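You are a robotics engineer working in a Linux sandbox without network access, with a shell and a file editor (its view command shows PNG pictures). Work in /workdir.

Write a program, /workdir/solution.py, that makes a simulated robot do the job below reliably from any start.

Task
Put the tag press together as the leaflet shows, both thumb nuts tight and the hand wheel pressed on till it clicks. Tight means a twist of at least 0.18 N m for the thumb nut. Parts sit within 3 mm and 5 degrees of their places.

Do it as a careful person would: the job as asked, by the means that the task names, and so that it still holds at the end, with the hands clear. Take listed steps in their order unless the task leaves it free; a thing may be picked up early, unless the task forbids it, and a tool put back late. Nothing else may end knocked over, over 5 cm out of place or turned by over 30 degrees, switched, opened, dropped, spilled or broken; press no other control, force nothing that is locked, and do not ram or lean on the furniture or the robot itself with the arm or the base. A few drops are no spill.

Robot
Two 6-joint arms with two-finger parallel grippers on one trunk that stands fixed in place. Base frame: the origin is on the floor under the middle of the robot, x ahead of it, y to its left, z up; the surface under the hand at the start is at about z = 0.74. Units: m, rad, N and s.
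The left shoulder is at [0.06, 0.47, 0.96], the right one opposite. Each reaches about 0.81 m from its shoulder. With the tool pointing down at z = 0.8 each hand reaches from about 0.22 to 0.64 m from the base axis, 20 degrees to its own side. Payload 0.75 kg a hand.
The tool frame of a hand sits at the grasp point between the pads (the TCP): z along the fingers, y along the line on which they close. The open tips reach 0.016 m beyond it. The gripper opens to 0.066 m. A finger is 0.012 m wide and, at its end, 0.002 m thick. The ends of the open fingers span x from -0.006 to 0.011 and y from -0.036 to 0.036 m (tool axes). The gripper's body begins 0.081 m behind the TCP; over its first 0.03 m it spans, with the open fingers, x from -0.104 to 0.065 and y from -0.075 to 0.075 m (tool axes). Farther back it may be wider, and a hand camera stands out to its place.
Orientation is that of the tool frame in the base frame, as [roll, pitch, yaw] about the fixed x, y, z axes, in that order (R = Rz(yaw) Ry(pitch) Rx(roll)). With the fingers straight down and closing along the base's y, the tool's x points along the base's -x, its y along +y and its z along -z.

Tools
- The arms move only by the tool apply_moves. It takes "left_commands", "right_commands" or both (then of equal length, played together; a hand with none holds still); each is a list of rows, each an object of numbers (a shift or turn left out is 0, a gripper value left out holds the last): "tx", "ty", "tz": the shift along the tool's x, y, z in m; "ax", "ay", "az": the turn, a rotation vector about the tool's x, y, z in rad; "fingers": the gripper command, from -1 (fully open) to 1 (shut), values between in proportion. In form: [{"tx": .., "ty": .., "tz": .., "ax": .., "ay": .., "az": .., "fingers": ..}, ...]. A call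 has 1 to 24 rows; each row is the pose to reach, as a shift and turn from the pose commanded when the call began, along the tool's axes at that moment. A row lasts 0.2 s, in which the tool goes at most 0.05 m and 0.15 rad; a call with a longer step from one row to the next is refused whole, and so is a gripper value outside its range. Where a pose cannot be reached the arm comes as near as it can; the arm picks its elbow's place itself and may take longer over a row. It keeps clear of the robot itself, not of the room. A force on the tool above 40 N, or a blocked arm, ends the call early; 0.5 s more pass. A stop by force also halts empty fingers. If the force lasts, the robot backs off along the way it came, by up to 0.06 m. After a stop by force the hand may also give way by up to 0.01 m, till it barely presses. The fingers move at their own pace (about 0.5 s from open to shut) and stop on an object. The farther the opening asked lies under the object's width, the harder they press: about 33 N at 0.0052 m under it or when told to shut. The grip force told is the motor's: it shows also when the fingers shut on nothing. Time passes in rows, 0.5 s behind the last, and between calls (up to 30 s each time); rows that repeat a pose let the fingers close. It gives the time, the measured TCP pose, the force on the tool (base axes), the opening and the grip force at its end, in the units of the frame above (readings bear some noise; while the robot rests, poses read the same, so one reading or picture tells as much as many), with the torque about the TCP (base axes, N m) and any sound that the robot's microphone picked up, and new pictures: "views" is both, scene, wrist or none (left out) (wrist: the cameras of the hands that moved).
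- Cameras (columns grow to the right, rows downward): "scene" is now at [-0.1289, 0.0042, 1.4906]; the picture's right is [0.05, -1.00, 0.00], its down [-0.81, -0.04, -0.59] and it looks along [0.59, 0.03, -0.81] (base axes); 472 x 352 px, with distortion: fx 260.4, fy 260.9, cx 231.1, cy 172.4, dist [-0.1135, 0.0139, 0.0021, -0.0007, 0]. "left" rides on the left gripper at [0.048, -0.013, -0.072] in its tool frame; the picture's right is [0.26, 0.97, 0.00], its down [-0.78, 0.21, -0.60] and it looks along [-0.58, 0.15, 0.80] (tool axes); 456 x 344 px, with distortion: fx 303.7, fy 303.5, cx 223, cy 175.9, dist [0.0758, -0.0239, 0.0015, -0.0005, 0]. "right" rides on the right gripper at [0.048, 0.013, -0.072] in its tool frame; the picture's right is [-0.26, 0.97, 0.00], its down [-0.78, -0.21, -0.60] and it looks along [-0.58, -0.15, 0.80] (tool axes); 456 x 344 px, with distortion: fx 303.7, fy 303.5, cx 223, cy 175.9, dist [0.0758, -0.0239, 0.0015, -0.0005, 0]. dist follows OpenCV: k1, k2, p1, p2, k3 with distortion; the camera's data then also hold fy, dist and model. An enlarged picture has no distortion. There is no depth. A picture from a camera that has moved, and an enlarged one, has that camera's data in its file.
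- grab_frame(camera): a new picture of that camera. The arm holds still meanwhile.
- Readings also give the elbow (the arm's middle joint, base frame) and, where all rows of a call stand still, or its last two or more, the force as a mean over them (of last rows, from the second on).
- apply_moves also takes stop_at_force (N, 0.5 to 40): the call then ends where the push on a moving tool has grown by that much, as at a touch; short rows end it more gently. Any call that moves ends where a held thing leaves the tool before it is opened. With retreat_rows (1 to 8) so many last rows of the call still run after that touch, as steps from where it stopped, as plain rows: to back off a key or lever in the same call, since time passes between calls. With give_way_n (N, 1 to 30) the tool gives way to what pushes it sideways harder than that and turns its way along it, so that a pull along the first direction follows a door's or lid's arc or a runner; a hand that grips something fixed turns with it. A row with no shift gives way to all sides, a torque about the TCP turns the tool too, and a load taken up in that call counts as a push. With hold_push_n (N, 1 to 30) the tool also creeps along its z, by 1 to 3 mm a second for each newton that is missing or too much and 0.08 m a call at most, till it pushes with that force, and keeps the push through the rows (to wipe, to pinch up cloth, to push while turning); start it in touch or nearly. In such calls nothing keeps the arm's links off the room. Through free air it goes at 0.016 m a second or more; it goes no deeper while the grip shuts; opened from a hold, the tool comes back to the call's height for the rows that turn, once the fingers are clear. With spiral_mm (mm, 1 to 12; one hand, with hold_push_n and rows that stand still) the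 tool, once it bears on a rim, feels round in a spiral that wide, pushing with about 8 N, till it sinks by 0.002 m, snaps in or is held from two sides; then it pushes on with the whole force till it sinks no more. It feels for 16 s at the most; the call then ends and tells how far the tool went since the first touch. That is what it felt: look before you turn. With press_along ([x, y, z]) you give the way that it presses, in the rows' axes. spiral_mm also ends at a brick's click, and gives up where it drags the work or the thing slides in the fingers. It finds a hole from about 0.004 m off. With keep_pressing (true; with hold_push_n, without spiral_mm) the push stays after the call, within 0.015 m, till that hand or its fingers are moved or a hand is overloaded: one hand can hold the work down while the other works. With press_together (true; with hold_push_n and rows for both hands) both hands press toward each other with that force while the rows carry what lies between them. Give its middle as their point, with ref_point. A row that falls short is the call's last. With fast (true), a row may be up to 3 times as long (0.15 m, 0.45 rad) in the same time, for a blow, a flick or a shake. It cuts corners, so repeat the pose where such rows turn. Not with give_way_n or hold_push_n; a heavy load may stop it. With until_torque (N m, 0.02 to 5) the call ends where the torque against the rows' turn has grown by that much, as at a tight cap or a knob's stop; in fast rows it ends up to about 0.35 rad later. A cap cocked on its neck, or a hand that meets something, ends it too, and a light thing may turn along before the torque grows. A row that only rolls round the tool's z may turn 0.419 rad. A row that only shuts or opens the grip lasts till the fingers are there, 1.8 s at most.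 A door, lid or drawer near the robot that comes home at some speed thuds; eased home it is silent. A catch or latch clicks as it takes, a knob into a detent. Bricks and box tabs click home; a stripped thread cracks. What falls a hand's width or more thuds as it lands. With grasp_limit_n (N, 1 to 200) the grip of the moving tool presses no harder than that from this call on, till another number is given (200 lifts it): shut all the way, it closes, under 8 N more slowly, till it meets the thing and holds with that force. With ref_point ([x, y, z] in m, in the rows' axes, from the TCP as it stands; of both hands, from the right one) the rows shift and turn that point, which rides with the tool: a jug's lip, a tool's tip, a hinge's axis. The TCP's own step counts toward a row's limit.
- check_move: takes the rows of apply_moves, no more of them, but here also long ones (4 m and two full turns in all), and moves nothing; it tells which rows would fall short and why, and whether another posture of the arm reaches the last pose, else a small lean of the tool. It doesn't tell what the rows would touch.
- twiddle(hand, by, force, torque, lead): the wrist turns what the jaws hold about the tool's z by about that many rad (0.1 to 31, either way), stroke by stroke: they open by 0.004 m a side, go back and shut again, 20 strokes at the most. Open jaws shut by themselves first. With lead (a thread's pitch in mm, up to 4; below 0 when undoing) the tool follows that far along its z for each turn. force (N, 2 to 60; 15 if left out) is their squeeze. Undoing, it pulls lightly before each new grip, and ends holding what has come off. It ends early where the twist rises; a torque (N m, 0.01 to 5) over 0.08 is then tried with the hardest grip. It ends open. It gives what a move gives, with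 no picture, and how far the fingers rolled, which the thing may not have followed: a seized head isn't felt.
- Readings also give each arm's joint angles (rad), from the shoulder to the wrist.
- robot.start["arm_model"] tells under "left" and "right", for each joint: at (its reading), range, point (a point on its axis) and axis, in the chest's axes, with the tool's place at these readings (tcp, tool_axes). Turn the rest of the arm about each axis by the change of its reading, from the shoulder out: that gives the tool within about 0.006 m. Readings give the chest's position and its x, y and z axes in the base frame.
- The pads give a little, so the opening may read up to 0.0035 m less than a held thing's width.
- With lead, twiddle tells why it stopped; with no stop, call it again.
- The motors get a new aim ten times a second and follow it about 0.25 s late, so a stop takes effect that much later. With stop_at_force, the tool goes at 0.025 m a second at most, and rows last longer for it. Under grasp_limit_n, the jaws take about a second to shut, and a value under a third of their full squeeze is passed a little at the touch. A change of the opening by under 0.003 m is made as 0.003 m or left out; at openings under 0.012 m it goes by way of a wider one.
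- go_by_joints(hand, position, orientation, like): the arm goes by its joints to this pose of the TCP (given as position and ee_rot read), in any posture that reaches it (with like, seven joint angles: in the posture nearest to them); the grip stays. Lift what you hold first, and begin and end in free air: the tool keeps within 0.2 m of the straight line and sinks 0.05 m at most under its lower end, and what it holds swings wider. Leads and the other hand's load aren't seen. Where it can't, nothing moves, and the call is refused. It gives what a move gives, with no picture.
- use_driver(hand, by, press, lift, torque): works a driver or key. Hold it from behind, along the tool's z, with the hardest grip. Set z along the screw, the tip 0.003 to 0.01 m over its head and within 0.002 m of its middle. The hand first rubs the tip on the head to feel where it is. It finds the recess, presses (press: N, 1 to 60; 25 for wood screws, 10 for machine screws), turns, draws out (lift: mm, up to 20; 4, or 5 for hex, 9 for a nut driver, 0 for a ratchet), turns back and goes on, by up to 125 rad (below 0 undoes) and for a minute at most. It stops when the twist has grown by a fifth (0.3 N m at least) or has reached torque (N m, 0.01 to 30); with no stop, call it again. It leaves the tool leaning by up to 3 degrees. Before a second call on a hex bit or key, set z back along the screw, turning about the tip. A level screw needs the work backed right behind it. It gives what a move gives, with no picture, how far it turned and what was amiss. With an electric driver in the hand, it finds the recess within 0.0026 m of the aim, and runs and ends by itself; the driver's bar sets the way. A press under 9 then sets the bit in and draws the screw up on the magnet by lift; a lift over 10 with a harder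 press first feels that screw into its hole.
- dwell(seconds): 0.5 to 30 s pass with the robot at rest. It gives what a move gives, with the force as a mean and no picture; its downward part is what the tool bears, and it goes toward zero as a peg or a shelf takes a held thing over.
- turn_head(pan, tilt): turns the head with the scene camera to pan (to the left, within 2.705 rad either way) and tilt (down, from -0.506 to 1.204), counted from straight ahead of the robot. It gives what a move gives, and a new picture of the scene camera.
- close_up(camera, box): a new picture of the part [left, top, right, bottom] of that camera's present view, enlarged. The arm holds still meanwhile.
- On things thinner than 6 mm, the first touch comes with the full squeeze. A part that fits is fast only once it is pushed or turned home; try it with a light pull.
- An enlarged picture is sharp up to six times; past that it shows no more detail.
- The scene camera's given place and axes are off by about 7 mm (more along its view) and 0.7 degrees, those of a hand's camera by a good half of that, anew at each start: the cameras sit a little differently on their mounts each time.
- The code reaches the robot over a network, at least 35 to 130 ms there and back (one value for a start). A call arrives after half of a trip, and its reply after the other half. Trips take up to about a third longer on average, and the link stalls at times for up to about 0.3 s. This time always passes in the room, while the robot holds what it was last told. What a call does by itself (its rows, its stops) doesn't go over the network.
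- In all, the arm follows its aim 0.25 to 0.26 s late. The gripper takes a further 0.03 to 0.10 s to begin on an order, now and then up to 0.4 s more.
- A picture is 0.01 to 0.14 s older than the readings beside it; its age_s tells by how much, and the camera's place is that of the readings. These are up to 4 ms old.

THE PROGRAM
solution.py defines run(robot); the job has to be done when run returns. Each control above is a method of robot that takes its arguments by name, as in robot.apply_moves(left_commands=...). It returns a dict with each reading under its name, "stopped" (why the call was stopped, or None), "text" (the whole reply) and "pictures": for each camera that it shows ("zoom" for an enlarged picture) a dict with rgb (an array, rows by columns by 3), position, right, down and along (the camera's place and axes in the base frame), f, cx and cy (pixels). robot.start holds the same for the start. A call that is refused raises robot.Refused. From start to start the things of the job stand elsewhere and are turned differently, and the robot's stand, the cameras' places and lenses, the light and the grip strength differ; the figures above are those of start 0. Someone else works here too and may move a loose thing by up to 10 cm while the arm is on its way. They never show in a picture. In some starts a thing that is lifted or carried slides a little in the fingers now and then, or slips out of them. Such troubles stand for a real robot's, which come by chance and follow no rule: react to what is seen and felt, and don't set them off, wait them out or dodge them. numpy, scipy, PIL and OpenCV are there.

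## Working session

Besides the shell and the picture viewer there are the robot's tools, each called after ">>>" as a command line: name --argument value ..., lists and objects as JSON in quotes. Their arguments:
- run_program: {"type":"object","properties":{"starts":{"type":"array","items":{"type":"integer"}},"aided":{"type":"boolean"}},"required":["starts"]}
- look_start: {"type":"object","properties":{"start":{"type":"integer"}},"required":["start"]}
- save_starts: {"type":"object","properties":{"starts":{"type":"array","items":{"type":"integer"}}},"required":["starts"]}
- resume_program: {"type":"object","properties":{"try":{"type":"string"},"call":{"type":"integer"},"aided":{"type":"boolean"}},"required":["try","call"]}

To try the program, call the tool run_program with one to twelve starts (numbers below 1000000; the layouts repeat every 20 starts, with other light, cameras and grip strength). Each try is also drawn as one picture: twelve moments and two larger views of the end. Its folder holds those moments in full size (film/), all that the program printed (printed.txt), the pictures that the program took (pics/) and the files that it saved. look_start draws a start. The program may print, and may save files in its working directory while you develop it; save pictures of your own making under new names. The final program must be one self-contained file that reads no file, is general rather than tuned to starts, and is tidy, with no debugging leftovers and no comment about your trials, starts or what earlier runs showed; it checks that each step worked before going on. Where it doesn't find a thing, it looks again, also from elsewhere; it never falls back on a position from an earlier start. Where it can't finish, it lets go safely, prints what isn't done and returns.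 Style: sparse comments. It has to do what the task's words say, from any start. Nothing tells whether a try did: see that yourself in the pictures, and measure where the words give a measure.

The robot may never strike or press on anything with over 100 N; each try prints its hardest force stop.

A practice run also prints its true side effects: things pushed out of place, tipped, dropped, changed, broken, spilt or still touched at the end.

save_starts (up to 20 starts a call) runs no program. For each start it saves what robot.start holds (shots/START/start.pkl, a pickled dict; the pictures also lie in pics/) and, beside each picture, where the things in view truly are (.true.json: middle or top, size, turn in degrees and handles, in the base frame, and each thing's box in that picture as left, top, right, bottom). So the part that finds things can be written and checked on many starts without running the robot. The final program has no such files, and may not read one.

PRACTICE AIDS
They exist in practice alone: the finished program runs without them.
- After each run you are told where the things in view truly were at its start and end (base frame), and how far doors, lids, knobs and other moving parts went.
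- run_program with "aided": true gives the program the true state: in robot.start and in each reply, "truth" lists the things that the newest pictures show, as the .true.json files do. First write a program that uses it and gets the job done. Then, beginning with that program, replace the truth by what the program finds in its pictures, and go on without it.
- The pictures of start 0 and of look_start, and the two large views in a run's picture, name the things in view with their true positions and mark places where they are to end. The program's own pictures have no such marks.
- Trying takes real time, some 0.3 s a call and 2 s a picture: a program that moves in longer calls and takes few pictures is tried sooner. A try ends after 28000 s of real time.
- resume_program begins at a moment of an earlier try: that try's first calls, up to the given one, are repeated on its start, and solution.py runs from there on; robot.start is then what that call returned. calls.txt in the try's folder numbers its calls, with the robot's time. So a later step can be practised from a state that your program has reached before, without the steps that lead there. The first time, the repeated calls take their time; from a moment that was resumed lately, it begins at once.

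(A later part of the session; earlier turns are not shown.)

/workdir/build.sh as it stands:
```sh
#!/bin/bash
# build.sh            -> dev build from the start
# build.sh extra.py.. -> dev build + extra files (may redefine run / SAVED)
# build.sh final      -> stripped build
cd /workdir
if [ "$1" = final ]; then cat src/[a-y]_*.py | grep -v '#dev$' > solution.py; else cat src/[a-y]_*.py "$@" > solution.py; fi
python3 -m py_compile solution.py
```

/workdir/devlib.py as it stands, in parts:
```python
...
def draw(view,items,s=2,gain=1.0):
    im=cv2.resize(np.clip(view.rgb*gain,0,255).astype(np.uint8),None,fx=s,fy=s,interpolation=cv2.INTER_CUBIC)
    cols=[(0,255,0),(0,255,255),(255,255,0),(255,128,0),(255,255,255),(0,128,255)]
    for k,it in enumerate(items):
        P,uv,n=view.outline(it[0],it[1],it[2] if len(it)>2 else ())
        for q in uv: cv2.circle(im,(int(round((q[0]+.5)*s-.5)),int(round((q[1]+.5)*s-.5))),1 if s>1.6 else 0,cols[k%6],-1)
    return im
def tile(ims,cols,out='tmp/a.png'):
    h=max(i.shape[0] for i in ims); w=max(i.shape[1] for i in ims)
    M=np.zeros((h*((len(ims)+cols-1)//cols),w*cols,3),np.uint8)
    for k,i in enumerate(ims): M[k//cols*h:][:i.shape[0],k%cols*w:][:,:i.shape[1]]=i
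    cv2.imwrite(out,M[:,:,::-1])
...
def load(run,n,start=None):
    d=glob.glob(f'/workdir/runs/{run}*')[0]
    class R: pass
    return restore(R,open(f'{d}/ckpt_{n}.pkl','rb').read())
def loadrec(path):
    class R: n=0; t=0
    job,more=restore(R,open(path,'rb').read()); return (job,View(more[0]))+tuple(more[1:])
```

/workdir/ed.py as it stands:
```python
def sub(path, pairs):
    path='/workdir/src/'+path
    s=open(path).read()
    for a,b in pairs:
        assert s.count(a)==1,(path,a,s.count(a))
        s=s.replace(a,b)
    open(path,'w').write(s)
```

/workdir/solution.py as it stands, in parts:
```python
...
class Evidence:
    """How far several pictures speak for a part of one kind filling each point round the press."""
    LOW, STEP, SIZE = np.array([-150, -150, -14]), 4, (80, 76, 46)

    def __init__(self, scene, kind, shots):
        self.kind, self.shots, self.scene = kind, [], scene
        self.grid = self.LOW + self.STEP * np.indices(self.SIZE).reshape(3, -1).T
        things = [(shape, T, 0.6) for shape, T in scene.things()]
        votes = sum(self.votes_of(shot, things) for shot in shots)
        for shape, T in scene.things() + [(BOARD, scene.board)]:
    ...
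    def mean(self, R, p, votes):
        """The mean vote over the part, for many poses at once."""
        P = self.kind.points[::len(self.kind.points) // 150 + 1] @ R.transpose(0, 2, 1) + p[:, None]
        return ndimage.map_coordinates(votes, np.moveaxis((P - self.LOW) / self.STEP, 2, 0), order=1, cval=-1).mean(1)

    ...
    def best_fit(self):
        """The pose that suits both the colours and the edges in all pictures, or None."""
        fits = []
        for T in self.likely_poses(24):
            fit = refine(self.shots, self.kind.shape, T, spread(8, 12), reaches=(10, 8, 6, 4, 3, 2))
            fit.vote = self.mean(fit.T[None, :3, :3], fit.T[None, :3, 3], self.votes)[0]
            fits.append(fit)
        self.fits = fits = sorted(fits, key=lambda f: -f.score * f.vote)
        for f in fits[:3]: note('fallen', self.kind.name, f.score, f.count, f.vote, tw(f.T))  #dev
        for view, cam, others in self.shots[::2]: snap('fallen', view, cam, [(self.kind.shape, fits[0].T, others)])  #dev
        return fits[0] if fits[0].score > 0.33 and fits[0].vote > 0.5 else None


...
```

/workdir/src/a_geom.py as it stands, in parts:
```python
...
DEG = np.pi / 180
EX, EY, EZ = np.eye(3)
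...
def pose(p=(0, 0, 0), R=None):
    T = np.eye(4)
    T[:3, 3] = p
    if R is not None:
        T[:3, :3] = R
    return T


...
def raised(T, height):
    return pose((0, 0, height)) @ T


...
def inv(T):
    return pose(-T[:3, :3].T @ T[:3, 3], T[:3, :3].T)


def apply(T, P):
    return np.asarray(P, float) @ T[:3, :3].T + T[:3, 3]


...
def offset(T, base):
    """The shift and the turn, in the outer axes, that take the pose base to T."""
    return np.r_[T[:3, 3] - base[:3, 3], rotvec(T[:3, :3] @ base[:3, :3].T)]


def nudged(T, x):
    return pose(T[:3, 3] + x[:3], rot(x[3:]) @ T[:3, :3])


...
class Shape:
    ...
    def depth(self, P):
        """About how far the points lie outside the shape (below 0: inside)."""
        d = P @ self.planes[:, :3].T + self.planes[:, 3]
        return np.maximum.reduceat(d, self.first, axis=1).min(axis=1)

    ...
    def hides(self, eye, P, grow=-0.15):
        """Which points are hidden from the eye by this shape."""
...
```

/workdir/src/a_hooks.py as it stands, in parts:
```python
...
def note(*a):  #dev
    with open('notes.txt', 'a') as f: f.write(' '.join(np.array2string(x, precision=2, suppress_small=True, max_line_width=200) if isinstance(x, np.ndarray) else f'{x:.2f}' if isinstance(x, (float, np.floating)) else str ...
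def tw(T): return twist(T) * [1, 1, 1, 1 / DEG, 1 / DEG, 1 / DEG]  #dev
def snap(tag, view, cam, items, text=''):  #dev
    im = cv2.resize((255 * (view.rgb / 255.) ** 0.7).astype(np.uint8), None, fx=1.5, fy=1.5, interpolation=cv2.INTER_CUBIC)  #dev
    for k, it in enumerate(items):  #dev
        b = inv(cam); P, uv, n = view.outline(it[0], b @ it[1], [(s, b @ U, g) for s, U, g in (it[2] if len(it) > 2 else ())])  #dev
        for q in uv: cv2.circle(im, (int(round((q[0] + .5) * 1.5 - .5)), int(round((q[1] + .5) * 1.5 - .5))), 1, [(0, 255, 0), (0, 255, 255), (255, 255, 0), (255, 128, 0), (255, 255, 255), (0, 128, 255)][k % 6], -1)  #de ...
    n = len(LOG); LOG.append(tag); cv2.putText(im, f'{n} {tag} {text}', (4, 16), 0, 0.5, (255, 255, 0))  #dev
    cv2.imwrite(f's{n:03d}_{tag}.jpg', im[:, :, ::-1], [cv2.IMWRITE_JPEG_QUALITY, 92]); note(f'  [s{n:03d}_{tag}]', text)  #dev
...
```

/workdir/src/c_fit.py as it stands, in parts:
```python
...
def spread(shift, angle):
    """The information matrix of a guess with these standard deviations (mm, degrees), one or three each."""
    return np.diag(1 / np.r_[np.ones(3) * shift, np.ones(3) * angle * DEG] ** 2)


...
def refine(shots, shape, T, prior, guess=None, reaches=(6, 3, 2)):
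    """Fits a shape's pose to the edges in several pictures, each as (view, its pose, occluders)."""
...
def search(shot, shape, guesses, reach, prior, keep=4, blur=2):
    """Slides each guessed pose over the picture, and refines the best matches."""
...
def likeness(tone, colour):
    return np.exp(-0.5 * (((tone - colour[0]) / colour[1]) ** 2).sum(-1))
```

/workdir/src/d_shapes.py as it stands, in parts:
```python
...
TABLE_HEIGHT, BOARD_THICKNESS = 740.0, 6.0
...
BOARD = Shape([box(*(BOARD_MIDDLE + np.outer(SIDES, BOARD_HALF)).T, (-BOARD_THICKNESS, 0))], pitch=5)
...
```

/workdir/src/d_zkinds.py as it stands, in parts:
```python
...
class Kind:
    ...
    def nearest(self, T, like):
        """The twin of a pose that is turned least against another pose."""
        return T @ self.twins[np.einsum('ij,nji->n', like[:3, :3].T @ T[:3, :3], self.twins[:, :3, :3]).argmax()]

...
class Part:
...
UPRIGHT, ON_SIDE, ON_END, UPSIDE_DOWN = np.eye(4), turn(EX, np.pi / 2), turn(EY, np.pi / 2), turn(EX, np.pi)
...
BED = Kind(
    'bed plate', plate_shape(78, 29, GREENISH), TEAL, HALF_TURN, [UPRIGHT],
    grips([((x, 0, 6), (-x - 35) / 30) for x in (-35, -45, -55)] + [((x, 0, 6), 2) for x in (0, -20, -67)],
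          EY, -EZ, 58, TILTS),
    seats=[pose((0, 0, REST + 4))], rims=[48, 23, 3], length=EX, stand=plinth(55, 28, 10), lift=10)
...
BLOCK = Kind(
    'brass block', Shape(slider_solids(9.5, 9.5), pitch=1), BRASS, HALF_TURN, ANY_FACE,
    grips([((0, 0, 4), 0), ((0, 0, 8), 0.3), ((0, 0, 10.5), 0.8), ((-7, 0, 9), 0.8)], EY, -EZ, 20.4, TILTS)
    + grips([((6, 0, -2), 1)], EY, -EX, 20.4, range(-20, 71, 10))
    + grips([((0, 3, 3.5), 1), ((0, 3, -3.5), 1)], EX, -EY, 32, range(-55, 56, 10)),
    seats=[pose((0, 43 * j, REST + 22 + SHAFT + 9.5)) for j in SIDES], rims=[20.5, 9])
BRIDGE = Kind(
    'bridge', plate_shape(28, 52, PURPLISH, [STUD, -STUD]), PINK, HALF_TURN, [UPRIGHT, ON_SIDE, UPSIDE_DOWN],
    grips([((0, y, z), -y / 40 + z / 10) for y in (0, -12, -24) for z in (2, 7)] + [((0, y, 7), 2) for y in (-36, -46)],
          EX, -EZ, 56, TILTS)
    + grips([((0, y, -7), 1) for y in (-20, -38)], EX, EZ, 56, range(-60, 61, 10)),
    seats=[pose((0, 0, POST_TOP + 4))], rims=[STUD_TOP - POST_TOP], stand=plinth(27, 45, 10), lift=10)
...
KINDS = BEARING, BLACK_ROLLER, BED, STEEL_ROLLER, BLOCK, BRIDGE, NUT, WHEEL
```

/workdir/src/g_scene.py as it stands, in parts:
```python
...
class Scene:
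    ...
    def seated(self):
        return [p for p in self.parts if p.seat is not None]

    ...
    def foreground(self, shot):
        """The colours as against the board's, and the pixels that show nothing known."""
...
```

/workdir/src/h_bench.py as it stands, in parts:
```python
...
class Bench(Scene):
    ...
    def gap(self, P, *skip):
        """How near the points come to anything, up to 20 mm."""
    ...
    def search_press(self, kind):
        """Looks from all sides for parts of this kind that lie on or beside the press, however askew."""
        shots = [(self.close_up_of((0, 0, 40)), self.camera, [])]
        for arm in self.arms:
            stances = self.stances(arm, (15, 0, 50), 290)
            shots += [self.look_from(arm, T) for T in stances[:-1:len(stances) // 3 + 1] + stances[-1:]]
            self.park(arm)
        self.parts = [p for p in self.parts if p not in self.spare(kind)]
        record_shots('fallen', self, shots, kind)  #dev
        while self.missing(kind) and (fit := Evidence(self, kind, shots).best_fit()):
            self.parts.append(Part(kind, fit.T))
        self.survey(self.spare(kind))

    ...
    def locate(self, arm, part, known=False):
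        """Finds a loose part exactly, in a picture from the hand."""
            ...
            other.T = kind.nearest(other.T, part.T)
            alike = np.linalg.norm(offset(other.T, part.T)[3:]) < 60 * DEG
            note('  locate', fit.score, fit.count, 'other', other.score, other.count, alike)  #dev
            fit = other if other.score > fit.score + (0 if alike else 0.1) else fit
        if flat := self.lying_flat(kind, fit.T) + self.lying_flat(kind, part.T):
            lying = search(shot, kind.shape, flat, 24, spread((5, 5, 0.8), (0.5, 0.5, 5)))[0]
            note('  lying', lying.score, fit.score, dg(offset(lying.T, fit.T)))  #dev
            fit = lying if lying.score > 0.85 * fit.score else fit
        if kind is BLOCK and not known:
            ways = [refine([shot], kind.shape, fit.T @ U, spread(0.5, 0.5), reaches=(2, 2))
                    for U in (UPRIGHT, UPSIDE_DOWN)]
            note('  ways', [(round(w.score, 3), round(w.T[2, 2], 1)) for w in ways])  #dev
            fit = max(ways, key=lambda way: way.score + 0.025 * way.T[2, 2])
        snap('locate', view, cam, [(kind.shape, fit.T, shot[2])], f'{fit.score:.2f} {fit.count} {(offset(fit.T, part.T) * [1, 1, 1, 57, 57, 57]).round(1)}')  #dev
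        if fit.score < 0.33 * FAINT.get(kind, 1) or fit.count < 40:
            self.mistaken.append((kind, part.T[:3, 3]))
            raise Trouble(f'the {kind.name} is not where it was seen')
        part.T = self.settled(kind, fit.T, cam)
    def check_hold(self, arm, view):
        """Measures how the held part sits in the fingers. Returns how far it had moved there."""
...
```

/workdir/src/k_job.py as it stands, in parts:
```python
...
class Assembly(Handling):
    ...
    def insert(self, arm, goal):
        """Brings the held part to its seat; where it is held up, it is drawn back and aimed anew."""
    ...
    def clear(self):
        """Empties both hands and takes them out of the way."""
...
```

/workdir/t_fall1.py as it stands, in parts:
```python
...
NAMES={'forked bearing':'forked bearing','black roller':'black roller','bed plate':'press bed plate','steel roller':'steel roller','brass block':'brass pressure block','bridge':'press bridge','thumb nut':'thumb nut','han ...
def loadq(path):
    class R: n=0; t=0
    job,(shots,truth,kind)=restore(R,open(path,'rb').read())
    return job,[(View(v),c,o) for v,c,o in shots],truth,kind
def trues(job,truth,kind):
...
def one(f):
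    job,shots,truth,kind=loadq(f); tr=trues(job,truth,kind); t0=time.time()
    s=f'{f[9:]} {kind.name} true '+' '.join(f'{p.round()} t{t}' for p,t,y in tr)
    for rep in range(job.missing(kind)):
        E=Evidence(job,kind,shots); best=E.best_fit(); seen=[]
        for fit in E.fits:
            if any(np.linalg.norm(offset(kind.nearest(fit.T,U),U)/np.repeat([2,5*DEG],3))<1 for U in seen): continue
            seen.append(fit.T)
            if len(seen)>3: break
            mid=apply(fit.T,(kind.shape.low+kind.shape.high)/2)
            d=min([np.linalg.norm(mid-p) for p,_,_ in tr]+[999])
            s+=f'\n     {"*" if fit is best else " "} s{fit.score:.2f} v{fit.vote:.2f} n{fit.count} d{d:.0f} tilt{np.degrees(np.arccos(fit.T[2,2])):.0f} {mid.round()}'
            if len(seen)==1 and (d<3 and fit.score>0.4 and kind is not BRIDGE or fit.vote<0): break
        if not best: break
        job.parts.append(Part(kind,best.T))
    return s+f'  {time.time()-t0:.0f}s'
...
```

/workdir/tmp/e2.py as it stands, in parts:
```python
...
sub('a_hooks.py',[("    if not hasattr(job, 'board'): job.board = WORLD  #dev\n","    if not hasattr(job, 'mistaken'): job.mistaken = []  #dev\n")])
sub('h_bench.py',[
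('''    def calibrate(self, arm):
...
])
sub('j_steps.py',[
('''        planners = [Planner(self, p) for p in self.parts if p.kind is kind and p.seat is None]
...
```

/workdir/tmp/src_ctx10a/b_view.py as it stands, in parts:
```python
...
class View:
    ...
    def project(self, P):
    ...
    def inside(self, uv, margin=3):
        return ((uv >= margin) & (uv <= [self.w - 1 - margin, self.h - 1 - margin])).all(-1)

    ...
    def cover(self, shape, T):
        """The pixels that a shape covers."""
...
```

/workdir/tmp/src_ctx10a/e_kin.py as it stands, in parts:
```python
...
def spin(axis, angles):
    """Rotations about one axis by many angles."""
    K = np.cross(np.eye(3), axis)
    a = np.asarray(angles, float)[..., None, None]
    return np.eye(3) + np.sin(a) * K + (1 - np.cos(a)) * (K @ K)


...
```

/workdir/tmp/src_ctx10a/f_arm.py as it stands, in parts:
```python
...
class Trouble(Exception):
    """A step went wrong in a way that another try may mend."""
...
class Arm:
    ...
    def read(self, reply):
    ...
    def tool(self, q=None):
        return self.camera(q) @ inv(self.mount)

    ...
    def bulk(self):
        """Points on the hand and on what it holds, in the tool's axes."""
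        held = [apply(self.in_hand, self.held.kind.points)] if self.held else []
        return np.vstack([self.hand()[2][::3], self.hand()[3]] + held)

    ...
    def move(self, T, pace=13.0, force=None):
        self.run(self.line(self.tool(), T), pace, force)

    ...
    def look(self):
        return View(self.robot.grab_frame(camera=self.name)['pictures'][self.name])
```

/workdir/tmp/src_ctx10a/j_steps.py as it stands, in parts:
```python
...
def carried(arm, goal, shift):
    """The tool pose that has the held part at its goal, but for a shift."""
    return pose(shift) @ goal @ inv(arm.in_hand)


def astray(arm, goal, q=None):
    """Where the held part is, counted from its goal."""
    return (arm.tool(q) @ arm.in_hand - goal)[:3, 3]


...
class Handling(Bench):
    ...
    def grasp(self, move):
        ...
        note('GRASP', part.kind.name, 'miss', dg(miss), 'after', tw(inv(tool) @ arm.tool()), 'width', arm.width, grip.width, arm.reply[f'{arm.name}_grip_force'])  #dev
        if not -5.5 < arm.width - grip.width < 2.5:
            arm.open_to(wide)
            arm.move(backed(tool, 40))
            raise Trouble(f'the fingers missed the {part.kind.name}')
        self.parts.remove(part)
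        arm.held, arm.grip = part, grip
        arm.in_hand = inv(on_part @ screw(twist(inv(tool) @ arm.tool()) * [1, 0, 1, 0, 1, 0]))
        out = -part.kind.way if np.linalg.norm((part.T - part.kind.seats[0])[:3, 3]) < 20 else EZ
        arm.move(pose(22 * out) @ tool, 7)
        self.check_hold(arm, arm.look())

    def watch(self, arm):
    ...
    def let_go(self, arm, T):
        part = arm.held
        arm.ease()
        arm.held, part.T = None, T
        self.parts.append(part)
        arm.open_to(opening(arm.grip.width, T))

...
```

```bash
cd /workdir && cp -r src tmp/src_ctx11a && cat > src/g_zfallen.py <<'E'


# ---------------------------------------------------------------- finding a part that fell on or beside the press

class Evidence:
    """How far several pictures speak for a part of one kind filling each point round the press."""
    LOW, STEP, SIZE = np.array([-150, -150, -14]), 4, (70, 76, 46)

    def __init__(self, scene, kind, shots):
        things = [(shape, T, 0.6) for shape, T in scene.things()]
        self.kind, self.shots = kind, [(view, cam, hiding + things) for view, cam, hiding in shots]
        self.grid = self.LOW + self.STEP * np.indices(self.SIZE).reshape(3, -1).T
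        votes = sum(self.votes_of(shot, *scene.foreground(plain)) for shot, plain in zip(self.shots, shots))
        for shape, T in scene.things() + [(BOARD, scene.board)]:
            P = apply(inv(T), self.grid)
            near = np.nonzero(((P > shape.low) & (P < shape.high)).all(1))[0]
            votes[near[shape.depth(P[near]) < -1]] = -3
        votes[self.grid[:, 2] < -BOARD_THICKNESS - 2] = -3
        self.votes = votes.reshape(self.SIZE)

    def votes_of(self, shot, tone, free):
        """Above 0 where the part's colour shows and nothing else accounts for it, below 0 for other colours."""
        view, cam, hiding = shot
        match = likeness(tone, self.kind.colour) ** 0.25
        vote = cv2.GaussianBlur(np.where(free, match, np.minimum(2.2 * match - 1, 0.1)), (0, 0), 1.5)
        C = apply(inv(cam), self.grid)
        uv = view.project(C)
        seen = np.nonzero(view.inside(uv) & (C[:, 2] > 30))[0]
        col, row = np.round(uv).astype(int).T
        for shape, T, grow in hiding:
            behind = seen[view.cover(shape, inv(cam) @ T)[row[seen], col[seen]]]
            hidden = shape.hides(apply(inv(T), cam[:3, 3]), apply(inv(T), self.grid[behind]), grow)
            seen = np.setdiff1d(seen, behind[hidden], assume_unique=True)
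        votes = np.zeros(len(self.grid))
        votes[seen] = vote[row[seen], col[seen]]
        return votes

    def mean(self, R, p, votes):
        """The mean vote over the part, for many poses at once."""
        P = self.kind.points[::len(self.kind.points) // 150 + 1] @ R.transpose(0, 2, 1) + p[:, None]
        return ndimage.map_coordinates(votes, np.moveaxis((P - self.LOW) / self.STEP, 2, 0), order=1, cval=-1).mean(1)

    def climb(self, flat, count=4000):
        """Lets many poses climb to where the votes are, freely or flat on the board. Returns them, the best first."""
        rng, turning, sliding = np.random.default_rng(0), 1, 1
        odds = np.maximum(ndimage.gaussian_filter(self.votes, 1), 0).ravel() ** 4 + 1e-12
        R = Rotation.from_quat(rng.normal(size=(count, 4))).as_matrix()
        p = rng.choice(self.grid, count, p=odds / odds.sum())
        p = p - (R @ rng.choice(self.kind.points, count)[..., None])[..., 0]
        if flat:
            lies, turning, sliding = rng.choice(self.kind.lies, count), EZ, 1 - EZ
            R, p[:, 2] = spin(EZ, rng.uniform(0, 2 * np.pi, count)) @ lies[:, :3, :3], lies[:, 2, 3]
        for size, keep in ((8, 2000), (6, 1000), (4, 500), (2, 300), (1, 300)):
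            votes = ndimage.gaussian_filter(self.votes, (size - 1) / 5)
            merit = self.mean(R, p, votes)
            for _ in range(24000 // len(p)):
                turned = Rotation.from_rotvec(rng.normal(size=p.shape) * turning * size * 2 * DEG).as_matrix() @ R
                moved = p + rng.normal(size=p.shape) * sliding * size
                new = self.mean(turned, moved, votes)
                better = new > merit
                R[better], p[better], merit[better] = turned[better], moved[better], new[better]
            best = np.argsort(-merit)[:keep]
            R, p = R[best], p[best]
        return map(pose, p, R)

    def likely_poses(self, flat, count):
        poses = []
        for T in self.climb(flat):
            apart = (offset(self.kind.nearest(T, U), U) / np.repeat([6, 12 * DEG], 3) for U in poses)
            if len(poses) < count and all(np.linalg.norm(x) > 1 for x in apart):
                poses.append(T)
        return poses

    def best_pose(self):
        """The pose that suits both the colours and the edges in all pictures, or None."""
        shape, wide = self.kind.shape, (10, 8, 6, 4, 3, 2)
        fits = [refine(self.shots, shape, T, spread(8, 12), reaches=wide) for T in self.likely_poses(False, 24)]
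        fits += [refine(self.shots, shape, T, spread((8, 8, 1), (2, 2, 12)), reaches=wide)
                 for T in self.likely_poses(True, 12)]
        best = max(fits, key=lambda fit: fit.score)
        fits += [refine(self.shots, shape, best.T @ UPSIDE_DOWN, spread(3, 3))]
        self.fits = sorted(fits, key=lambda f: -f.score)  #dev
        for f in fits: f.vote = self.mean(f.T[None, :3, :3], f.T[None, :3, 3], self.votes)[0]  #dev
        for f in self.fits[:3]: note('fallen', self.kind.name, f.score, f.count, f.vote, tw(f.T))  #dev
        for view, cam, others in self.shots[::2]: snap('fallen', view, cam, [(shape, self.fits[0].T, others)])  #dev
        for fit in sorted(fits, key=lambda fit: -fit.score):
            if fit.score > 0.33 and self.mean(fit.T[None, :3, :3], fit.T[None, :3, 3], self.votes)[0] > 0.45:
                return fit.T
        return None
E
python3 - <<'E'
from ed import sub
sub('h_bench.py',[("""(fit := Evidence(self, kind, shots).best_fit()):
            self.parts.append(Part(kind, fit.T))""","""(T := Evidence(self, kind, shots).best_pose()) is not None:
            self.parts.append(Part(kind, T))""")])
E
sed -i 's/best=E.best_fit()/best=E.best_pose()/; s/fit is best/fit.T is best/; s/if not best: break/if best is None: break/; s/Part(kind,best.T)/Part(kind,best)/; s/if len(seen)>3: break/if len(seen)>2: break/' t_fall1.py
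OMP_NUM_THREADS=1 timeout 560 python3 t_fall1.py
```

```text
start41/q070_fallen.pkl black roller true [-52.  52.  50.] t33
     * s0.62 v1.69 n1854 d1 tilt121 [-52.  52.  50.]  5s
start41/q115_fallen.pkl bed plate true [32. 77. 68.] t53
     * s0.44 v3.48 n2280 d1 tilt126 [32. 77. 68.]  7s
start44/q089_fallen.pkl steel roller true [  0. -11.  79.] t102
       s0.12 v1.10 n2177 d117 tilt122 [110. -41.  53.]
       s0.12 v0.94 n2206 d108 tilt58 [105. -21.  58.]  8s
start44/q128_fallen.pkl brass block true [  58. -301.    4.] t90 [ -51. -265.    9.] t0
       s0.19 v-1.37 n2352 d415 tilt34 [ 83. 128.   1.]  8s
start44/q192_fallen.pkl bridge true [  2.   0. 116.] t12
     * s0.60 v0.95 n2264 d0 tilt12 [  2.  -0. 116.]
       s0.56 v1.05 n2339 d0 tilt168 [  2.  -0. 116.]  8s
start44/q218_fallen.pkl bridge true [ 11. -88.  93.] t18
       s0.16 v3.85 n1743 d16 tilt132 [  6. -95.  80.]
       s0.14 v3.94 n2042 d6 tilt147 [ 14. -88.  88.]  6s
start44/q238_fallen.pkl bridge true [ 19. -89.  94.] t18
     * s0.59 v3.16 n2028 d1 tilt18 [ 20. -88.  93.]
       s0.19 v3.76 n2104 d1 tilt153 [ 20. -88.  93.]  5s
start48/q092_fallen.pkl forked bearing true [-117.  -82.   26.] t0
     * s0.53 v1.51 n1994 d1 tilt0 [-118.  -82.   27.]  4s
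start48/q129_fallen.pkl black roller true [-0. 17. 67.] t21
     * s0.64 v1.68 n1949 d1 tilt76 [ 0. 17. 66.]  5s
start48/q169_fallen.pkl bed plate true [ 6. 99. 19.] t160
     * s0.68 v4.03 n1866 d2 tilt161 [  6. 100.  18.]  7s
start48/q226_fallen.pkl brass block true [-36.  -4.  71.] t0 [ -98. -208.    9.] t0
       s0.32 v-0.35 n128 d52 tilt92 [-60.   1.  25.]  8s
start48/q277_fallen.pkl bridge true [-80. -45.  46.] t57
     * s0.62 v0.67 n1723 d1 tilt57 [-81. -45.  46.]
       s0.56 v1.03 n1774 d1 tilt123 [-81. -45.  46.]  7s
start48/q305_fallen.pkl bridge true [-161.   78.    3.] t173
       s0.23 v0.23 n922 d26 tilt65 [-150.   82.   26.]
       s0.14 v0.92 n899 d25 tilt111 [-150.   82.   25.]  7s
start48/q373_fallen.pkl hand wheel true [ -3. -74.  20.] t52
     * s0.54 v1.40 n2909 d1 tilt52 [ -4. -73.  19.]  5s
start48/q399_fallen.pkl hand wheel true [ -14. -120.   14.] t0
     * s0.58 v2.03 n3406 d1 tilt1 [ -15. -121.   13.]  8s
start50/q041_fallen.pkl forked bearing true [-41.  87.  17.] t90 [-105.  185.   26.] t0
       s0.23 v2.14 n2446 d11 tilt83 [-40.  91.  28.]
       s0.22 v2.15 n2400 d12 tilt99 [-41.  92.  28.]  8s
start50/q099_fallen.pkl forked bearing true [-41.  87.  17.] t90
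       s0.23 v1.86 n2339 d11 tilt96 [-40.  92.  27.]
       s0.22 v1.90 n2456 d11 tilt84 [-40.  91.  26.]  8s
start50/q141_fallen.pkl forked bearing true [-41.  87.  17.] t90
       s0.26 v1.89 n2396 d11 tilt95 [-40.  92.  27.]
       s0.23 v1.96 n2360 d10 tilt84 [-40.  91.  26.]  8s
start50/q188_fallen.pkl forked bearing true [-41.  87.  17.] t90
       s0.22 v1.91 n2319 d12 tilt96 [-40.  91.  28.]
       s0.22 v1.92 n2407 d11 tilt86 [-39.  91.  28.]  8s
start50/q232_fallen.pkl forked bearing true [-41.  87.  17.] t90
       s0.25 v1.91 n2366 d12 tilt97 [-40.  92.  28.]
       s0.23 v1.94 n2377 d11 tilt84 [-40.  91.  27.]  7s
start50/q273_fallen.pkl forked bearing true [-41.  87.  17.] t90
       s0.24 v1.04 n2296 d10 tilt88 [-36.  94.  12.]
       s0.23 v1.55 n2363 d9 tilt92 [-37.  94.  14.]  7s
start50/q314_fallen.pkl forked bearing true [-41.  87.  17.] t90
       s0.25 v1.89 n2310 d11 tilt96 [-40.  92.  27.]
       s0.23 v1.94 n2361 d11 tilt84 [-40.  91.  27.]  8s
start52/q042_fallen.pkl forked bearing true [-26.  85.  26.] t180 [-113.  201.   26.] t0
     * s0.56 v1.81 n2643 d1 tilt180 [-26.  85.  27.]
       s0.13 v0.34 n1342 d119 tilt94 [-144.   86.   42.]
       s0.12 v0.41 n1445 d119 tilt86 [-143.   86.   42.]  14s
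start52/q107_fallen.pkl bed plate true [ 89. 183.  14.] t0
     * s0.50 v0.48 n1935 d0 tilt180 [ 89. 183.  14.]  10s
start52/q138_fallen.pkl steel roller true [  0. -11.  75.] t90
       s0.16 v1.21 n2323 d169 tilt60 [117. 106.  39.]
       s0.16 v1.22 n2339 d154 tilt120 [115.  85.  40.]  11s
start52/q201_fallen.pkl thumb nut true [  81. -247.    8.] t0 [ -46. -161.    8.] t180
       s0.35 v0.33 n203 d155 tilt90 [-136. -139.  133.]
       s0.35 v0.34 n203 d149 tilt89 [-135. -139.  125.]  6s
start54/q087_fallen.pkl brass block true [-52. -56.  21.] t0 [  16. -122.    9.] t0
     * s0.61 v2.59 n2205 d0 tilt1 [  16. -122.    9.]
     * s0.66 v1.62 n1394 d1 tilt1 [-53. -56.  21.]  17s
start54/q168_fallen.pkl hand wheel true [ 20. -78.  17.] t44
     * s0.52 v1.88 n2283 d1 tilt44 [ 20. -78.  17.]  5s
start54/q202_fallen.pkl hand wheel true [ -13. -118.   14.] t0
       s0.31 v3.71 n2403 d14 tilt158 [ -12. -120.   27.]
       s0.30 v3.74 n2408 d12 tilt152 [ -13. -120.   26.]  8s
```

```bash
cd /workdir && cat > t_fall2.py <<'E'
from t_fall1 import *
job,shots,truth,kind=loadq(glob.glob(f'runs/{sys.argv[1]}_fallen.pkl')[0]); print(trues(job,truth,kind))
print([t for t in truth[-1] if t['name']==NAMES[kind.name]])
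E=Evidence(job,kind,shots); E.best_pose(); T=E.fits[0].T
ims=[]
p=trues(job,truth,kind)[0][0]
for v,c,o in E.shots:
    im=draw(v,[(kind.shape,inv(c)@T,[(s,inv(c)@U,g) for s,U,g in o])],2,1.3)
    u=(v.project(apply(inv(c),p))*2).astype(int); im=np.pad(im,((400,400),(400,400),(0,0)))
    u=np.clip(u,-200,[v.w*2+200,v.h*2+200])+400
    ims.append(im[u[1]-150:u[1]+150,u[0]-150:u[0]+150])
tile(ims,5)
E
python3 t_fall2.py 050_start50/q099
```

```text
[(array([-41.,  87.,  17.]), 90, -125.0)]
[{'name': 'forked bearing', 'centre': [0.409, 0.127, 0.763], 'size': [0.02, 0.032, 0.052], 'yaw': -125.0, 'tilt': 90, 'foot_top_z': [0.746, 0.779]}, {'name': 'forked bearing', 'centre': [0.451, 0.082, 0.796], 'size': [0.02, 0.032, 0.052], 'yaw': -90.0, 'tilt': 0, 'foot_top_z': [0.77, 0.822]}]
```

View /workdir/tmp/a.png

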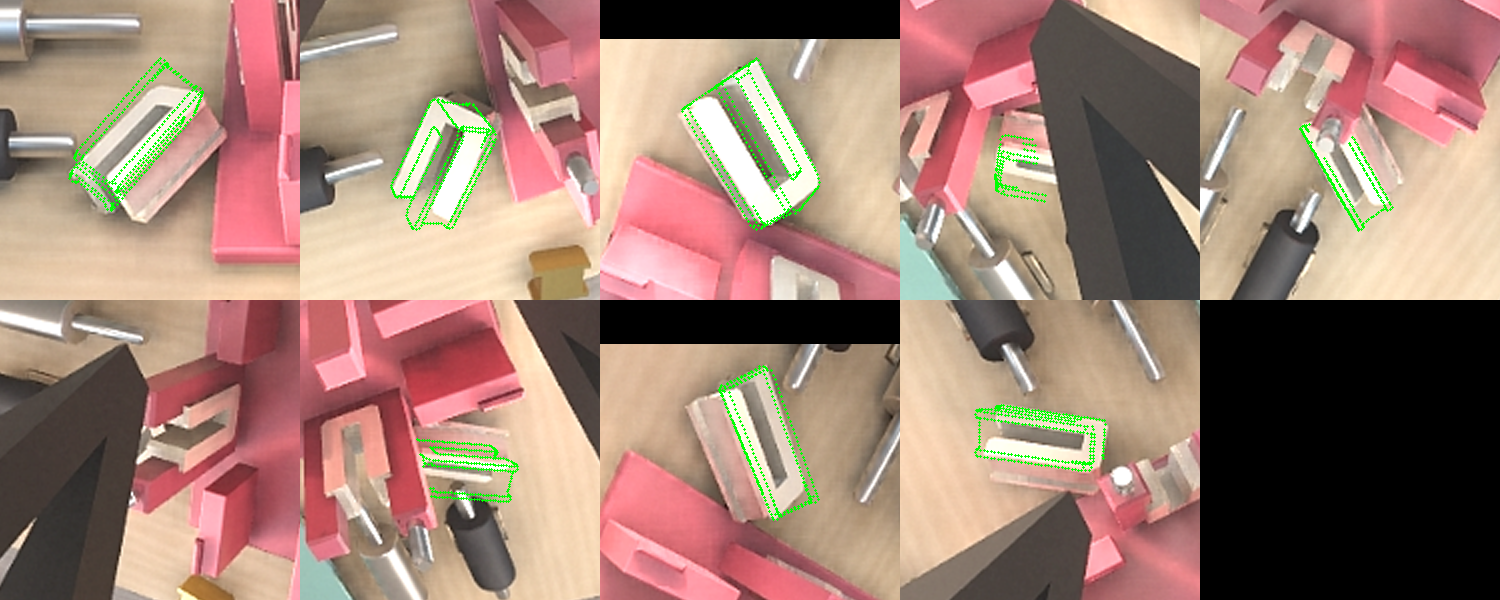

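```bash
cd /workdir && python3 - <<'E'
s=open('src/g_zfallen.py').read()
i=s.index("    def best_pose(self):")
s=s[:i]+'''    def fit(self, T, prior=spread(8, 12)):
        """Fits the part to the edges in all pictures; the fit counts only as far as the colours bear it out."""
        fit = refine(self.shots, self.kind.shape, T, prior, reaches=(10, 8, 6, 4, 3, 2))
        vote = self.mean(fit.T[None, :3, :3], fit.T[None, :3, 3], self.votes)[0]
        fit.score = fit.score * np.clip(vote / 0.6, 0, 1) + 0.012 * np.sign(fit.T[2, 2])
        fit.vote = vote; self.fits.append(fit)  #dev
        return fit

    def best_pose(self):
        """The pose that suits both the colours and the edges, or None."""
        self.fits = []  #dev
        rng, score = np.random.default_rng(0), lambda fit: fit.score
        fits = [self.fit(T) for T in self.likely_poses(False, 24)]
        fits += [self.fit(T, spread((8, 8, 1), (2, 2, 12))) for T in self.likely_poses(True, 12)]
        best = max(fits, key=score)
        for _ in range(120):
            if 0.12 < best.score < 0.45:
                jump = rng.normal(size=6) * np.repeat([4, 20 * DEG], 3)
                best = max(best, self.fit(nudged(raised(best.T, -3), jump)), key=score)
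        best = max(best, self.fit(best.T @ UPSIDE_DOWN), key=score)
        self.fits.sort(key=lambda f: -f.score)  #dev
        for f in self.fits[:3]: note('fallen', self.kind.name, f.score, f.count, f.vote, tw(f.T))  #dev
        for view, cam, others in self.shots[::2]: snap('fallen', view, cam, [(self.kind.shape, best.T, others)])  #dev
        return best.T if best.score > 0.33 else None
'''
open('src/g_zfallen.py','w').write(s)
E
OMP_NUM_THREADS=1 timeout 570 python3 t_fall1.py
```

```text
start41/q070_fallen.pkl black roller true [-52.  52.  50.] t33
     * s0.64 v1.96 n1860 d1 tilt58 [-52.  52.  50.]  5s
start41/q115_fallen.pkl bed plate true [32. 77. 68.] t53
     * s0.46 v3.49 n2280 d1 tilt54 [32. 77. 68.]  8s
start44/q089_fallen.pkl steel roller true [  0. -11.  79.] t102
       s0.13 v0.89 n2251 d107 tilt51 [104. -22.  58.]
       s0.11 v1.10 n2177 d117 tilt122 [110. -41.  53.]  9s
start44/q128_fallen.pkl brass block true [  58. -301.    4.] t90 [ -51. -265.    9.] t0
       s0.01 v-0.80 n2491 d417 tilt78 [ 84. 130.  12.]  9s
start44/q192_fallen.pkl bridge true [  2.   0. 116.] t12
     * s0.62 v0.95 n2264 d0 tilt12 [  2.  -0. 116.]
       s0.54 v1.05 n2339 d0 tilt168 [  2.  -0. 116.]  9s
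start44/q218_fallen.pkl bridge true [ 11. -88.  93.] t18
     * s0.60 v3.10 n2023 d2 tilt17 [ 12. -88.  93.]
       s0.51 v3.28 n2088 d2 tilt163 [ 12. -88.  93.]  8s
start44/q238_fallen.pkl bridge true [ 19. -89.  94.] t18
     * s0.60 v3.16 n2026 d1 tilt18 [ 20. -88.  93.]
       s0.52 v3.35 n2114 d1 tilt162 [ 20. -88.  93.]  6s
start48/q092_fallen.pkl forked bearing true [-117.  -82.   26.] t0
     * s0.54 v1.51 n1994 d1 tilt0 [-118.  -82.   27.]  5s
start48/q129_fallen.pkl black roller true [-0. 17. 67.] t21
     * s0.65 v1.73 n1950 d1 tilt71 [ 0. 17. 66.]  6s
start48/q169_fallen.pkl bed plate true [ 6. 99. 19.] t160
     * s0.69 v4.10 n1867 d2 tilt19 [  6. 100.  18.]  8s
start48/q226_fallen.pkl brass block true [-36.  -4.  71.] t0 [ -98. -208.    9.] t0
       s0.23 v0.49 n2430 d4 tilt84 [-36.  -4.  75.]
       s0.20 v0.41 n2412 d4 tilt90 [-36.  -3.  75.]  29s
start48/q277_fallen.pkl bridge true [-80. -45.  46.] t57
     * s0.63 v0.67 n1723 d1 tilt57 [-81. -45.  46.]
       s0.55 v1.03 n1774 d1 tilt123 [-81. -45.  46.]  7s
start48/q305_fallen.pkl bridge true [-161.   78.    3.] t173
       s0.33 v0.61 n909 d29 tilt123 [-153.   81.   31.]
       s0.29 v0.84 n919 d25 tilt120 [-151.   82.   25.]  19s
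start48/q373_fallen.pkl hand wheel true [ -3. -74.  20.] t52
     * s0.56 v1.40 n2909 d1 tilt52 [ -4. -73.  19.]  5s
start48/q399_fallen.pkl hand wheel true [ -14. -120.   14.] t0
     * s0.66 v2.02 n3417 d1 tilt0 [ -15. -121.   13.]  8s
start50/q041_fallen.pkl forked bearing true [-41.  87.  17.] t90 [-105.  185.   26.] t0
     * s0.58 v1.64 n2578 d1 tilt90 [-41.  87.  16.]
       s0.09 v0.43 n1549 d100 tilt83 [-140.   86.   26.]
       s0.08 v0.34 n1531 d102 tilt86 [-142.   90.   24.]  22s
start50/q099_fallen.pkl forked bearing true [-41.  87.  17.] t90
     * s0.59 v1.36 n2506 d1 tilt90 [-41.  87.  16.]  10s
start50/q141_fallen.pkl forked bearing true [-41.  87.  17.] t90
       s0.29 v0.90 n2384 d10 tilt88 [-38.  91.   8.]
       s0.28 v1.88 n2430 d8 tilt89 [-39.  92.  23.]  30s
start50/q188_fallen.pkl forked bearing true [-41.  87.  17.] t90
     * s0.59 v1.42 n2525 d1 tilt90 [-41.  87.  16.]  29s
start50/q232_fallen.pkl forked bearing true [-41.  87.  17.] t90
     * s0.58 v1.46 n2506 d1 tilt90 [-41.  87.  16.]  13s
start50/q273_fallen.pkl forked bearing true [-41.  87.  17.] t90
       s0.32 v0.59 n2406 d13 tilt88 [-37.  92.   5.]
       s0.32 v1.44 n2453 d2 tilt92 [-41.  88.  16.]  27s
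start50/q314_fallen.pkl forked bearing true [-41.  87.  17.] t90
       s0.32 v0.70 n2417 d13 tilt87 [-38.  92.   6.]
       s0.32 v1.55 n2436 d2 tilt92 [-41.  88.  17.]  29s
start52/q042_fallen.pkl forked bearing true [-26.  85.  26.] t180 [-113.  201.   26.] t0
     * s0.55 v1.81 n2643 d1 tilt180 [-26.  85.  27.]
       s0.20 v0.61 n1841 d112 tilt86 [-137.   75.   38.]
       s0.20 v0.59 n1878 d113 tilt86 [-137.   71.   38.]  29s
start52/q107_fallen.pkl bed plate true [ 89. 183.  14.] t0
     * s0.38 v0.47 n1935 d0 tilt180 [ 89. 183.  14.]
       s0.35 v0.41 n1935 d0 tilt0 [ 89. 183.  14.]  25s
start52/q138_fallen.pkl steel roller true [  0. -11.  75.] t90
       s0.17 v1.25 n2270 d132 tilt46 [101.  68.  43.]
       s0.17 v1.52 n2236 d134 tilt7 [100.  73.  45.]  30s
start52/q201_fallen.pkl thumb nut true [  81. -247.    8.] t0 [ -46. -161.    8.] t180
       s0.21 v0.34 n203 d149 tilt89 [-135. -139.  125.]
       s0.21 v0.35 n202 d149 tilt90 [-132. -140.  127.]  9s
start54/q087_fallen.pkl brass block true [-52. -56.  21.] t0 [  16. -122.    9.] t0
     * s0.62 v2.59 n2205 d0 tilt1 [  16. -122.    9.]
     * s0.67 v1.62 n1394 d1 tilt1 [-53. -56.  21.]  16s
start54/q168_fallen.pkl hand wheel true [ 20. -78.  17.] t44
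     * s0.54 v1.88 n2283 d1 tilt44 [ 20. -78.  17.]  5s
start54/q202_fallen.pkl hand wheel true [ -13. -118.   14.] t0
     * s0.56 v3.10 n3374 d1 tilt0 [ -12. -118.   13.]  8s
```

```bash
cd /workdir && cat > /tmp/t1.py <<'E'
import sys; sys.path.insert(0,'/workdir')
from devlib import *
job,view,arm=loadrec('runs/050_start44/r204_hold.pkl'); print(tw(arm.tool()),tw(arm.tool()@arm.in_hand),arm.force)
# lifts in ordinary runs
import re,collections
res=collections.defaultdict(list)
for d in sorted(glob.glob('runs/049_*'))[:5]:
    L=open(d+'/notes.txt').read().split('\n')
    for i,l in enumerate(L):
        if l.startswith('GRASP') and (m:=re.match(r'  \[s(\d+)_hold',L[i+1])):
            n=int(m[1]); job,view,arm=loadrec(f'{d}/r{n:03d}_hold.pkl')
            j=max(k for k in range(i) if '_locate]' in L[k]); m2=int(re.search(r's(\d+)_locate',L[j])[1])
            f=max(f for f in glob.glob(f'{d}/r*_locate.pkl') if int(f.split('/r')[-1][:3])<=m2)
            j2,v2,a2,part,known=loadrec(f)
            res[part.kind.name].append((arm.tool()@arm.in_hand-part.T)[:3,3].round(1))
for k,v in res.items(): print(k,np.array(v)[:,2],np.abs(np.array(v)[:,:2]).max())
E
python3 /tmp/t1.py
```

```text
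[  3.    27.51 130.68  99.08 -96.11  37.25] [   1.18    0.85  116.69   -2.23 -173.17  -19.26] [ 11.43  -9.96 -17.97]
forked bearing [19.8 18.4 21.1 20.8 23.7 22.7 19.9 22.2 22.2 23.3] 2.7
black roller [20.4 18.4 22.9 25.  20.8 20.1] 2.2
bed plate [16.  19.4 20.4 21.7 19.5] 2.4
steel roller [13.7 19.9 19.  17.6 16.6] 2.7
brass block [20.6 21.4 17.3 24.2 22.7 20.1 21.5 21.5 23.3 24.9 21.7 19.2] 3.3
bridge [18.3 16.  17.2 16.2 18.1] 2.3
thumb nut [23.3 23.  21.4 22.7 15.7 19.3 20.4 20.9 21.8 21.8] 2.5
hand wheel [23.4 20.7 20.8 21.6 22.3] 1.3
```

```bash
cd /workdir && python3 - <<'E'
from ed import sub
sub('j_steps.py',[("""        out = -part.kind.way if np.linalg.norm((part.T - part.kind.seats[0])[:3, 3]) < 20 else EZ
        arm.move(pose(22 * out) @ tool, 7)
        self.check_hold(arm, arm.look())
""","""        self.lift(arm, part.T)
        self.check_hold(arm, arm.look())

    def way_out(self, arm):
        \"\"\"The least shift aside after which nothing stands over the hand and its load.\"\"\"
        P = apply(arm.tool(), arm.bulk()) + 8 * EZ
        least = min(self.gap(P), 0) - 2
        for length in range(0, 61, 10):
            for aside in length * spin(EZ, np.arange(8 if length else 1) * 45 * DEG) @ EX:
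                path = np.r_[np.linspace(0 * EZ, aside, 4), aside + np.outer(range(6, 100, 6), EZ)]
                if all(self.gap(P + shift) > least for shift in path):
                    return 1.4 * aside
        return 0 * EZ

    def lift(self, arm, T):
        \"\"\"Draws the gripped part free from this pose; if it is cocked in a seat, it is set straight first.\"\"\"
        kind, out = arm.held.kind, EZ
        seat = kind.nearest(min(kind.seats, key=lambda S: np.linalg.norm((T - S)[:3, 3])), T)
        shift, angle = np.split(offset(T, seat), 2)
        short, beside = -shift @ kind.way, np.linalg.norm(np.cross(shift, kind.way))
        if short < kind.rims[0] + 3 and beside < 6 and np.linalg.norm(angle) < 20 * DEG:
            T, out = pose(-short * kind.way) @ seat, -kind.way
            shifts = [0 * out, 22 * out]
        elif (aside := self.way_out(arm)).any():
            shifts = [8 * out, 8 * out + aside, 22 * out + aside]
        else:
            shifts = [22 * out]
        for shift in shifts:
            arm.move(carried(arm, T, shift), 7)
        if len(shifts) > 1: note('  LIFT', np.array(shifts).ravel(), astray(arm, T), arm.force)  #dev
        if astray(arm, T) @ out < 8:
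            self.let_go(arm, arm.tool() @ arm.in_hand)
            raise Trouble(f'the {kind.name} is caught')
""")])
sub('g_zfallen.py',[("""        return best.T if best.score > 0.33 else None
""","""        if best.score < 0.33:
            return None
        return best.T @ UPSIDE_DOWN if self.kind is BED and best.T[2, 2] < 0 else best.T
""")])
sub('h_bench.py',[("""        if kind is BLOCK and not known:
""","""        if kind in (BLOCK, BRIDGE) and not known:
""")])
E
cat resume.sh; grep -n "def spin\|def offset\|def nudged" -A6 src/a_geom.py | head -40; grep -h "ways" runs/049_start4*/notes.txt | head -5; sed -n '/^def plate_shape/,/^def /p' src/d_shapes.py
```

```text
#!/bin/bash
# resume.sh RUN N [extra.py]
cd /workdir; d=$(ls -d runs/$1* | head -1)
python3 -c "
import base64,zlib;print('SAVED = zlib.decompress(base64.b64decode(%r))  #dev'%base64.b64encode(zlib.compress(open('$d/ckpt_$2.pkl','rb').read())))" > tmp/saved.py
./build.sh tmp/saved.py $3; echo $d
69:def offset(T, base):
70-    """The shift and the turn, in the outer axes, that take the pose base to T."""
71-    return np.r_[T[:3, 3] - base[:3, 3], rotvec(T[:3, :3] @ base[:3, :3].T)]
72-
73-
74:def nudged(T, x):
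75-    return pose(T[:3, 3] + x[:3], rot(x[3:]) @ T[:3, :3])
76-
77-
78-def yaw_of(T):
79-    return np.arctan2(T[1, 0], T[0, 0])
80-
  ways [(np.float64(0.737), np.float64(1.0)), (np.float64(0.649), np.float64(-1.0))]
  ways [(np.float64(0.741), np.float64(1.0)), (np.float64(0.572), np.float64(-1.0))]
  ways [(np.float64(0.751), np.float64(1.0)), (np.float64(0.604), np.float64(-1.0))]
  ways [(np.float64(0.677), np.float64(1.0)), (np.float64(0.587), np.float64(-1.0))]
  ways [(np.float64(0.594), np.float64(1.0)), (np.float64(0.518), np.float64(-1.0))]
def plate_shape(x, y, tint, holes=()):
    within = np.mgrid[3 - x:x - 2:4, 3 - y:y - 2:4, :1].reshape(3, -1).T
    rings = [((*c, 4 * j), EZ, 4.7) for c in holes for j in SIDES]
    return Shape([box((-x, x), (-y, y), (-4, 4))], rings, paint=(within, tint))


def plinth(x, y, height):
```

```bash
cd /workdir && cat > /tmp/t2.py <<'E'
import sys; sys.path.insert(0,'/workdir')
from devlib import *
import devlib
out=[]
devlib.snap=lambda *a:None; devlib.record=lambda *a:None
devlib.note=lambda *a: out.append(a[1]) if 'ways' in a[0] else None
for d in sorted(glob.glob('runs/049_*'))+sorted(glob.glob('runs/050_*')):
    for f in sorted(glob.glob(d+'/r*_locate.pkl')):
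        job,view,arm,part,known=loadrec(f)
        if part.kind is BRIDGE and not known:
            job.press.paint=None; arm.look=lambda:view; out.clear(); b=part.T[2,2]
            try: job.locate(arm,part)
            except Trouble: pass
            print(f[5:-11],round(b,1),[(float(a),float(b)) for a,b in out[0]],part.T[:3,3].round())
E
python3 /tmp/t2.py 2>&1 | tail -40
```

```text
049_start41/r108 1.0 [(0.762, 1.0), (0.657, -1.0)] [  89. -160.   15.]
049_start44/r123 1.0 [(0.839, 1.0), (0.74, -1.0)] [  88. -158.   15.]
049_start48/r115 1.0 [(0.847, 1.0), (0.754, -1.0)] [  88. -159.   14.]
049_start49/r119 1.0 [(0.842, 1.0), (0.736, -1.0)] [  87. -160.   13.]
049_start50/r109 1.0 [(0.862, 1.0), (0.741, -1.0)] [  88. -159.   14.]
049_start51/r114 1.0 [(0.838, 1.0), (0.73, -1.0)] [  87. -158.   14.]
049_start51/r121 1.0 [(0.0, 1.0), (0.0, -1.0)] [112.  36.  -2.]
049_start51/r126 1.0 [(0.001, 1.0), (0.001, -1.0)] [101.  29.  14.]
049_start51/r130 1.0 [(0.001, 1.0), (0.001, -1.0)] [101.  29.  14.]
049_start51/r131 1.0 [(0.0, 1.0), (0.0, -1.0)] [116.  64.   8.]
049_start51/r137 1.0 [(0.002, 1.0), (0.001, -1.0)] [101.  29.  14.]
049_start51/r141 1.0 [(0.0, 1.0), (0.0, -1.0)] [109.  32.   5.]
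049_start51/r142 1.0 [(0.009, 1.0), (0.009, -1.0)] [101.  19.  12.]
049_start51/r143 1.0 [(0.123, 0.0), (0.107, -0.0)] [ 98. -20.  19.]
049_start51/r144 1.0 [(0.528, 1.0), (0.548, -1.0)] [92. 11. 10.]
049_start51/r148 1.0 [(0.011, 1.0), (0.011, -1.0)] [45. 26. 66.]
049_start51/r153 1.0 [(0.0, 1.0), (0.0, -1.0)] [111.  38.  -2.]
049_start51/r158 1.0 [(0.669, 0.1), (0.622, -0.1)] [ 35.   4. 112.]
049_start51/r160 1.0 [(0.189, 1.0), (0.204, -1.0)] [53.  0. 65.]
049_start51/r167 1.0 [(0.872, 1.0), (0.775, -1.0)] [64. 19. 65.]
049_start52/r118 1.0 [(0.783, 1.0), (0.72, -1.0)] [  89. -158.   14.]
049_start54/r114 1.0 [(0.792, 1.0), (0.692, -1.0)] [  87. -161.   13.]
050_start41/r175 1.0 [(0.756, 1.0), (0.65, -1.0)] [  88. -161.   14.]
050_start44/r170 1.0 [(0.835, 1.0), (0.723, -1.0)] [  87. -161.   13.]
050_start44/r177 1.0 [(0.585, 1.0), (0.539, -1.0)] [  2.  -7. 116.]
050_start44/r200 -1.0 [(0.633, -1.0), (0.713, 1.0)] [  2.  -0. 116.]
050_start44/r226 1.0 [(0.352, 1.0), (0.33, -1.0)] [  77. -120.   20.]
050_start44/r246 1.0 [(0.235, 1.0), (0.236, -1.0)] [  80. -135.   14.]
050_start48/r260 1.0 [(0.848, 1.0), (0.741, -1.0)] [  74. -156.   14.]
050_start48/r285 -0.5 [(0.726, -0.6), (0.812, 0.6)] [-81. -45.  45.]
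050_start48/r291 0.0 [(0.735, -0.0), (0.799, 0.0)] [-122.  120.   52.]
050_start48/r313 -1.0 [(0.832, -1.0), (0.731, 1.0)] [-161.   78.    3.]
050_start48/r317 0.0 [(0.787, -0.0), (0.697, 0.0)] [-121. -201.   52.]
050_start52/r179 1.0 [(0.791, 1.0), (0.713, -1.0)] [  89. -159.   14.]
050_start54/r124 1.0 [(0.782, 1.0), (0.69, -1.0)] [  87. -160.   15.]
```

```bash
cd /workdir && cat > exp/until_bridge.py <<'E'
KINDS_ALL = KINDS
_next = Assembly.next_step
def next_step(self):
    return None if any(p.kind is BRIDGE for p in self.seated()) else _next(self)
Assembly.next_step = next_step
Assembly.PATIENCE = 4
E
./resume.sh 050_start44 503 exp/until_bridge.py
```

```text
runs/050_start44
```

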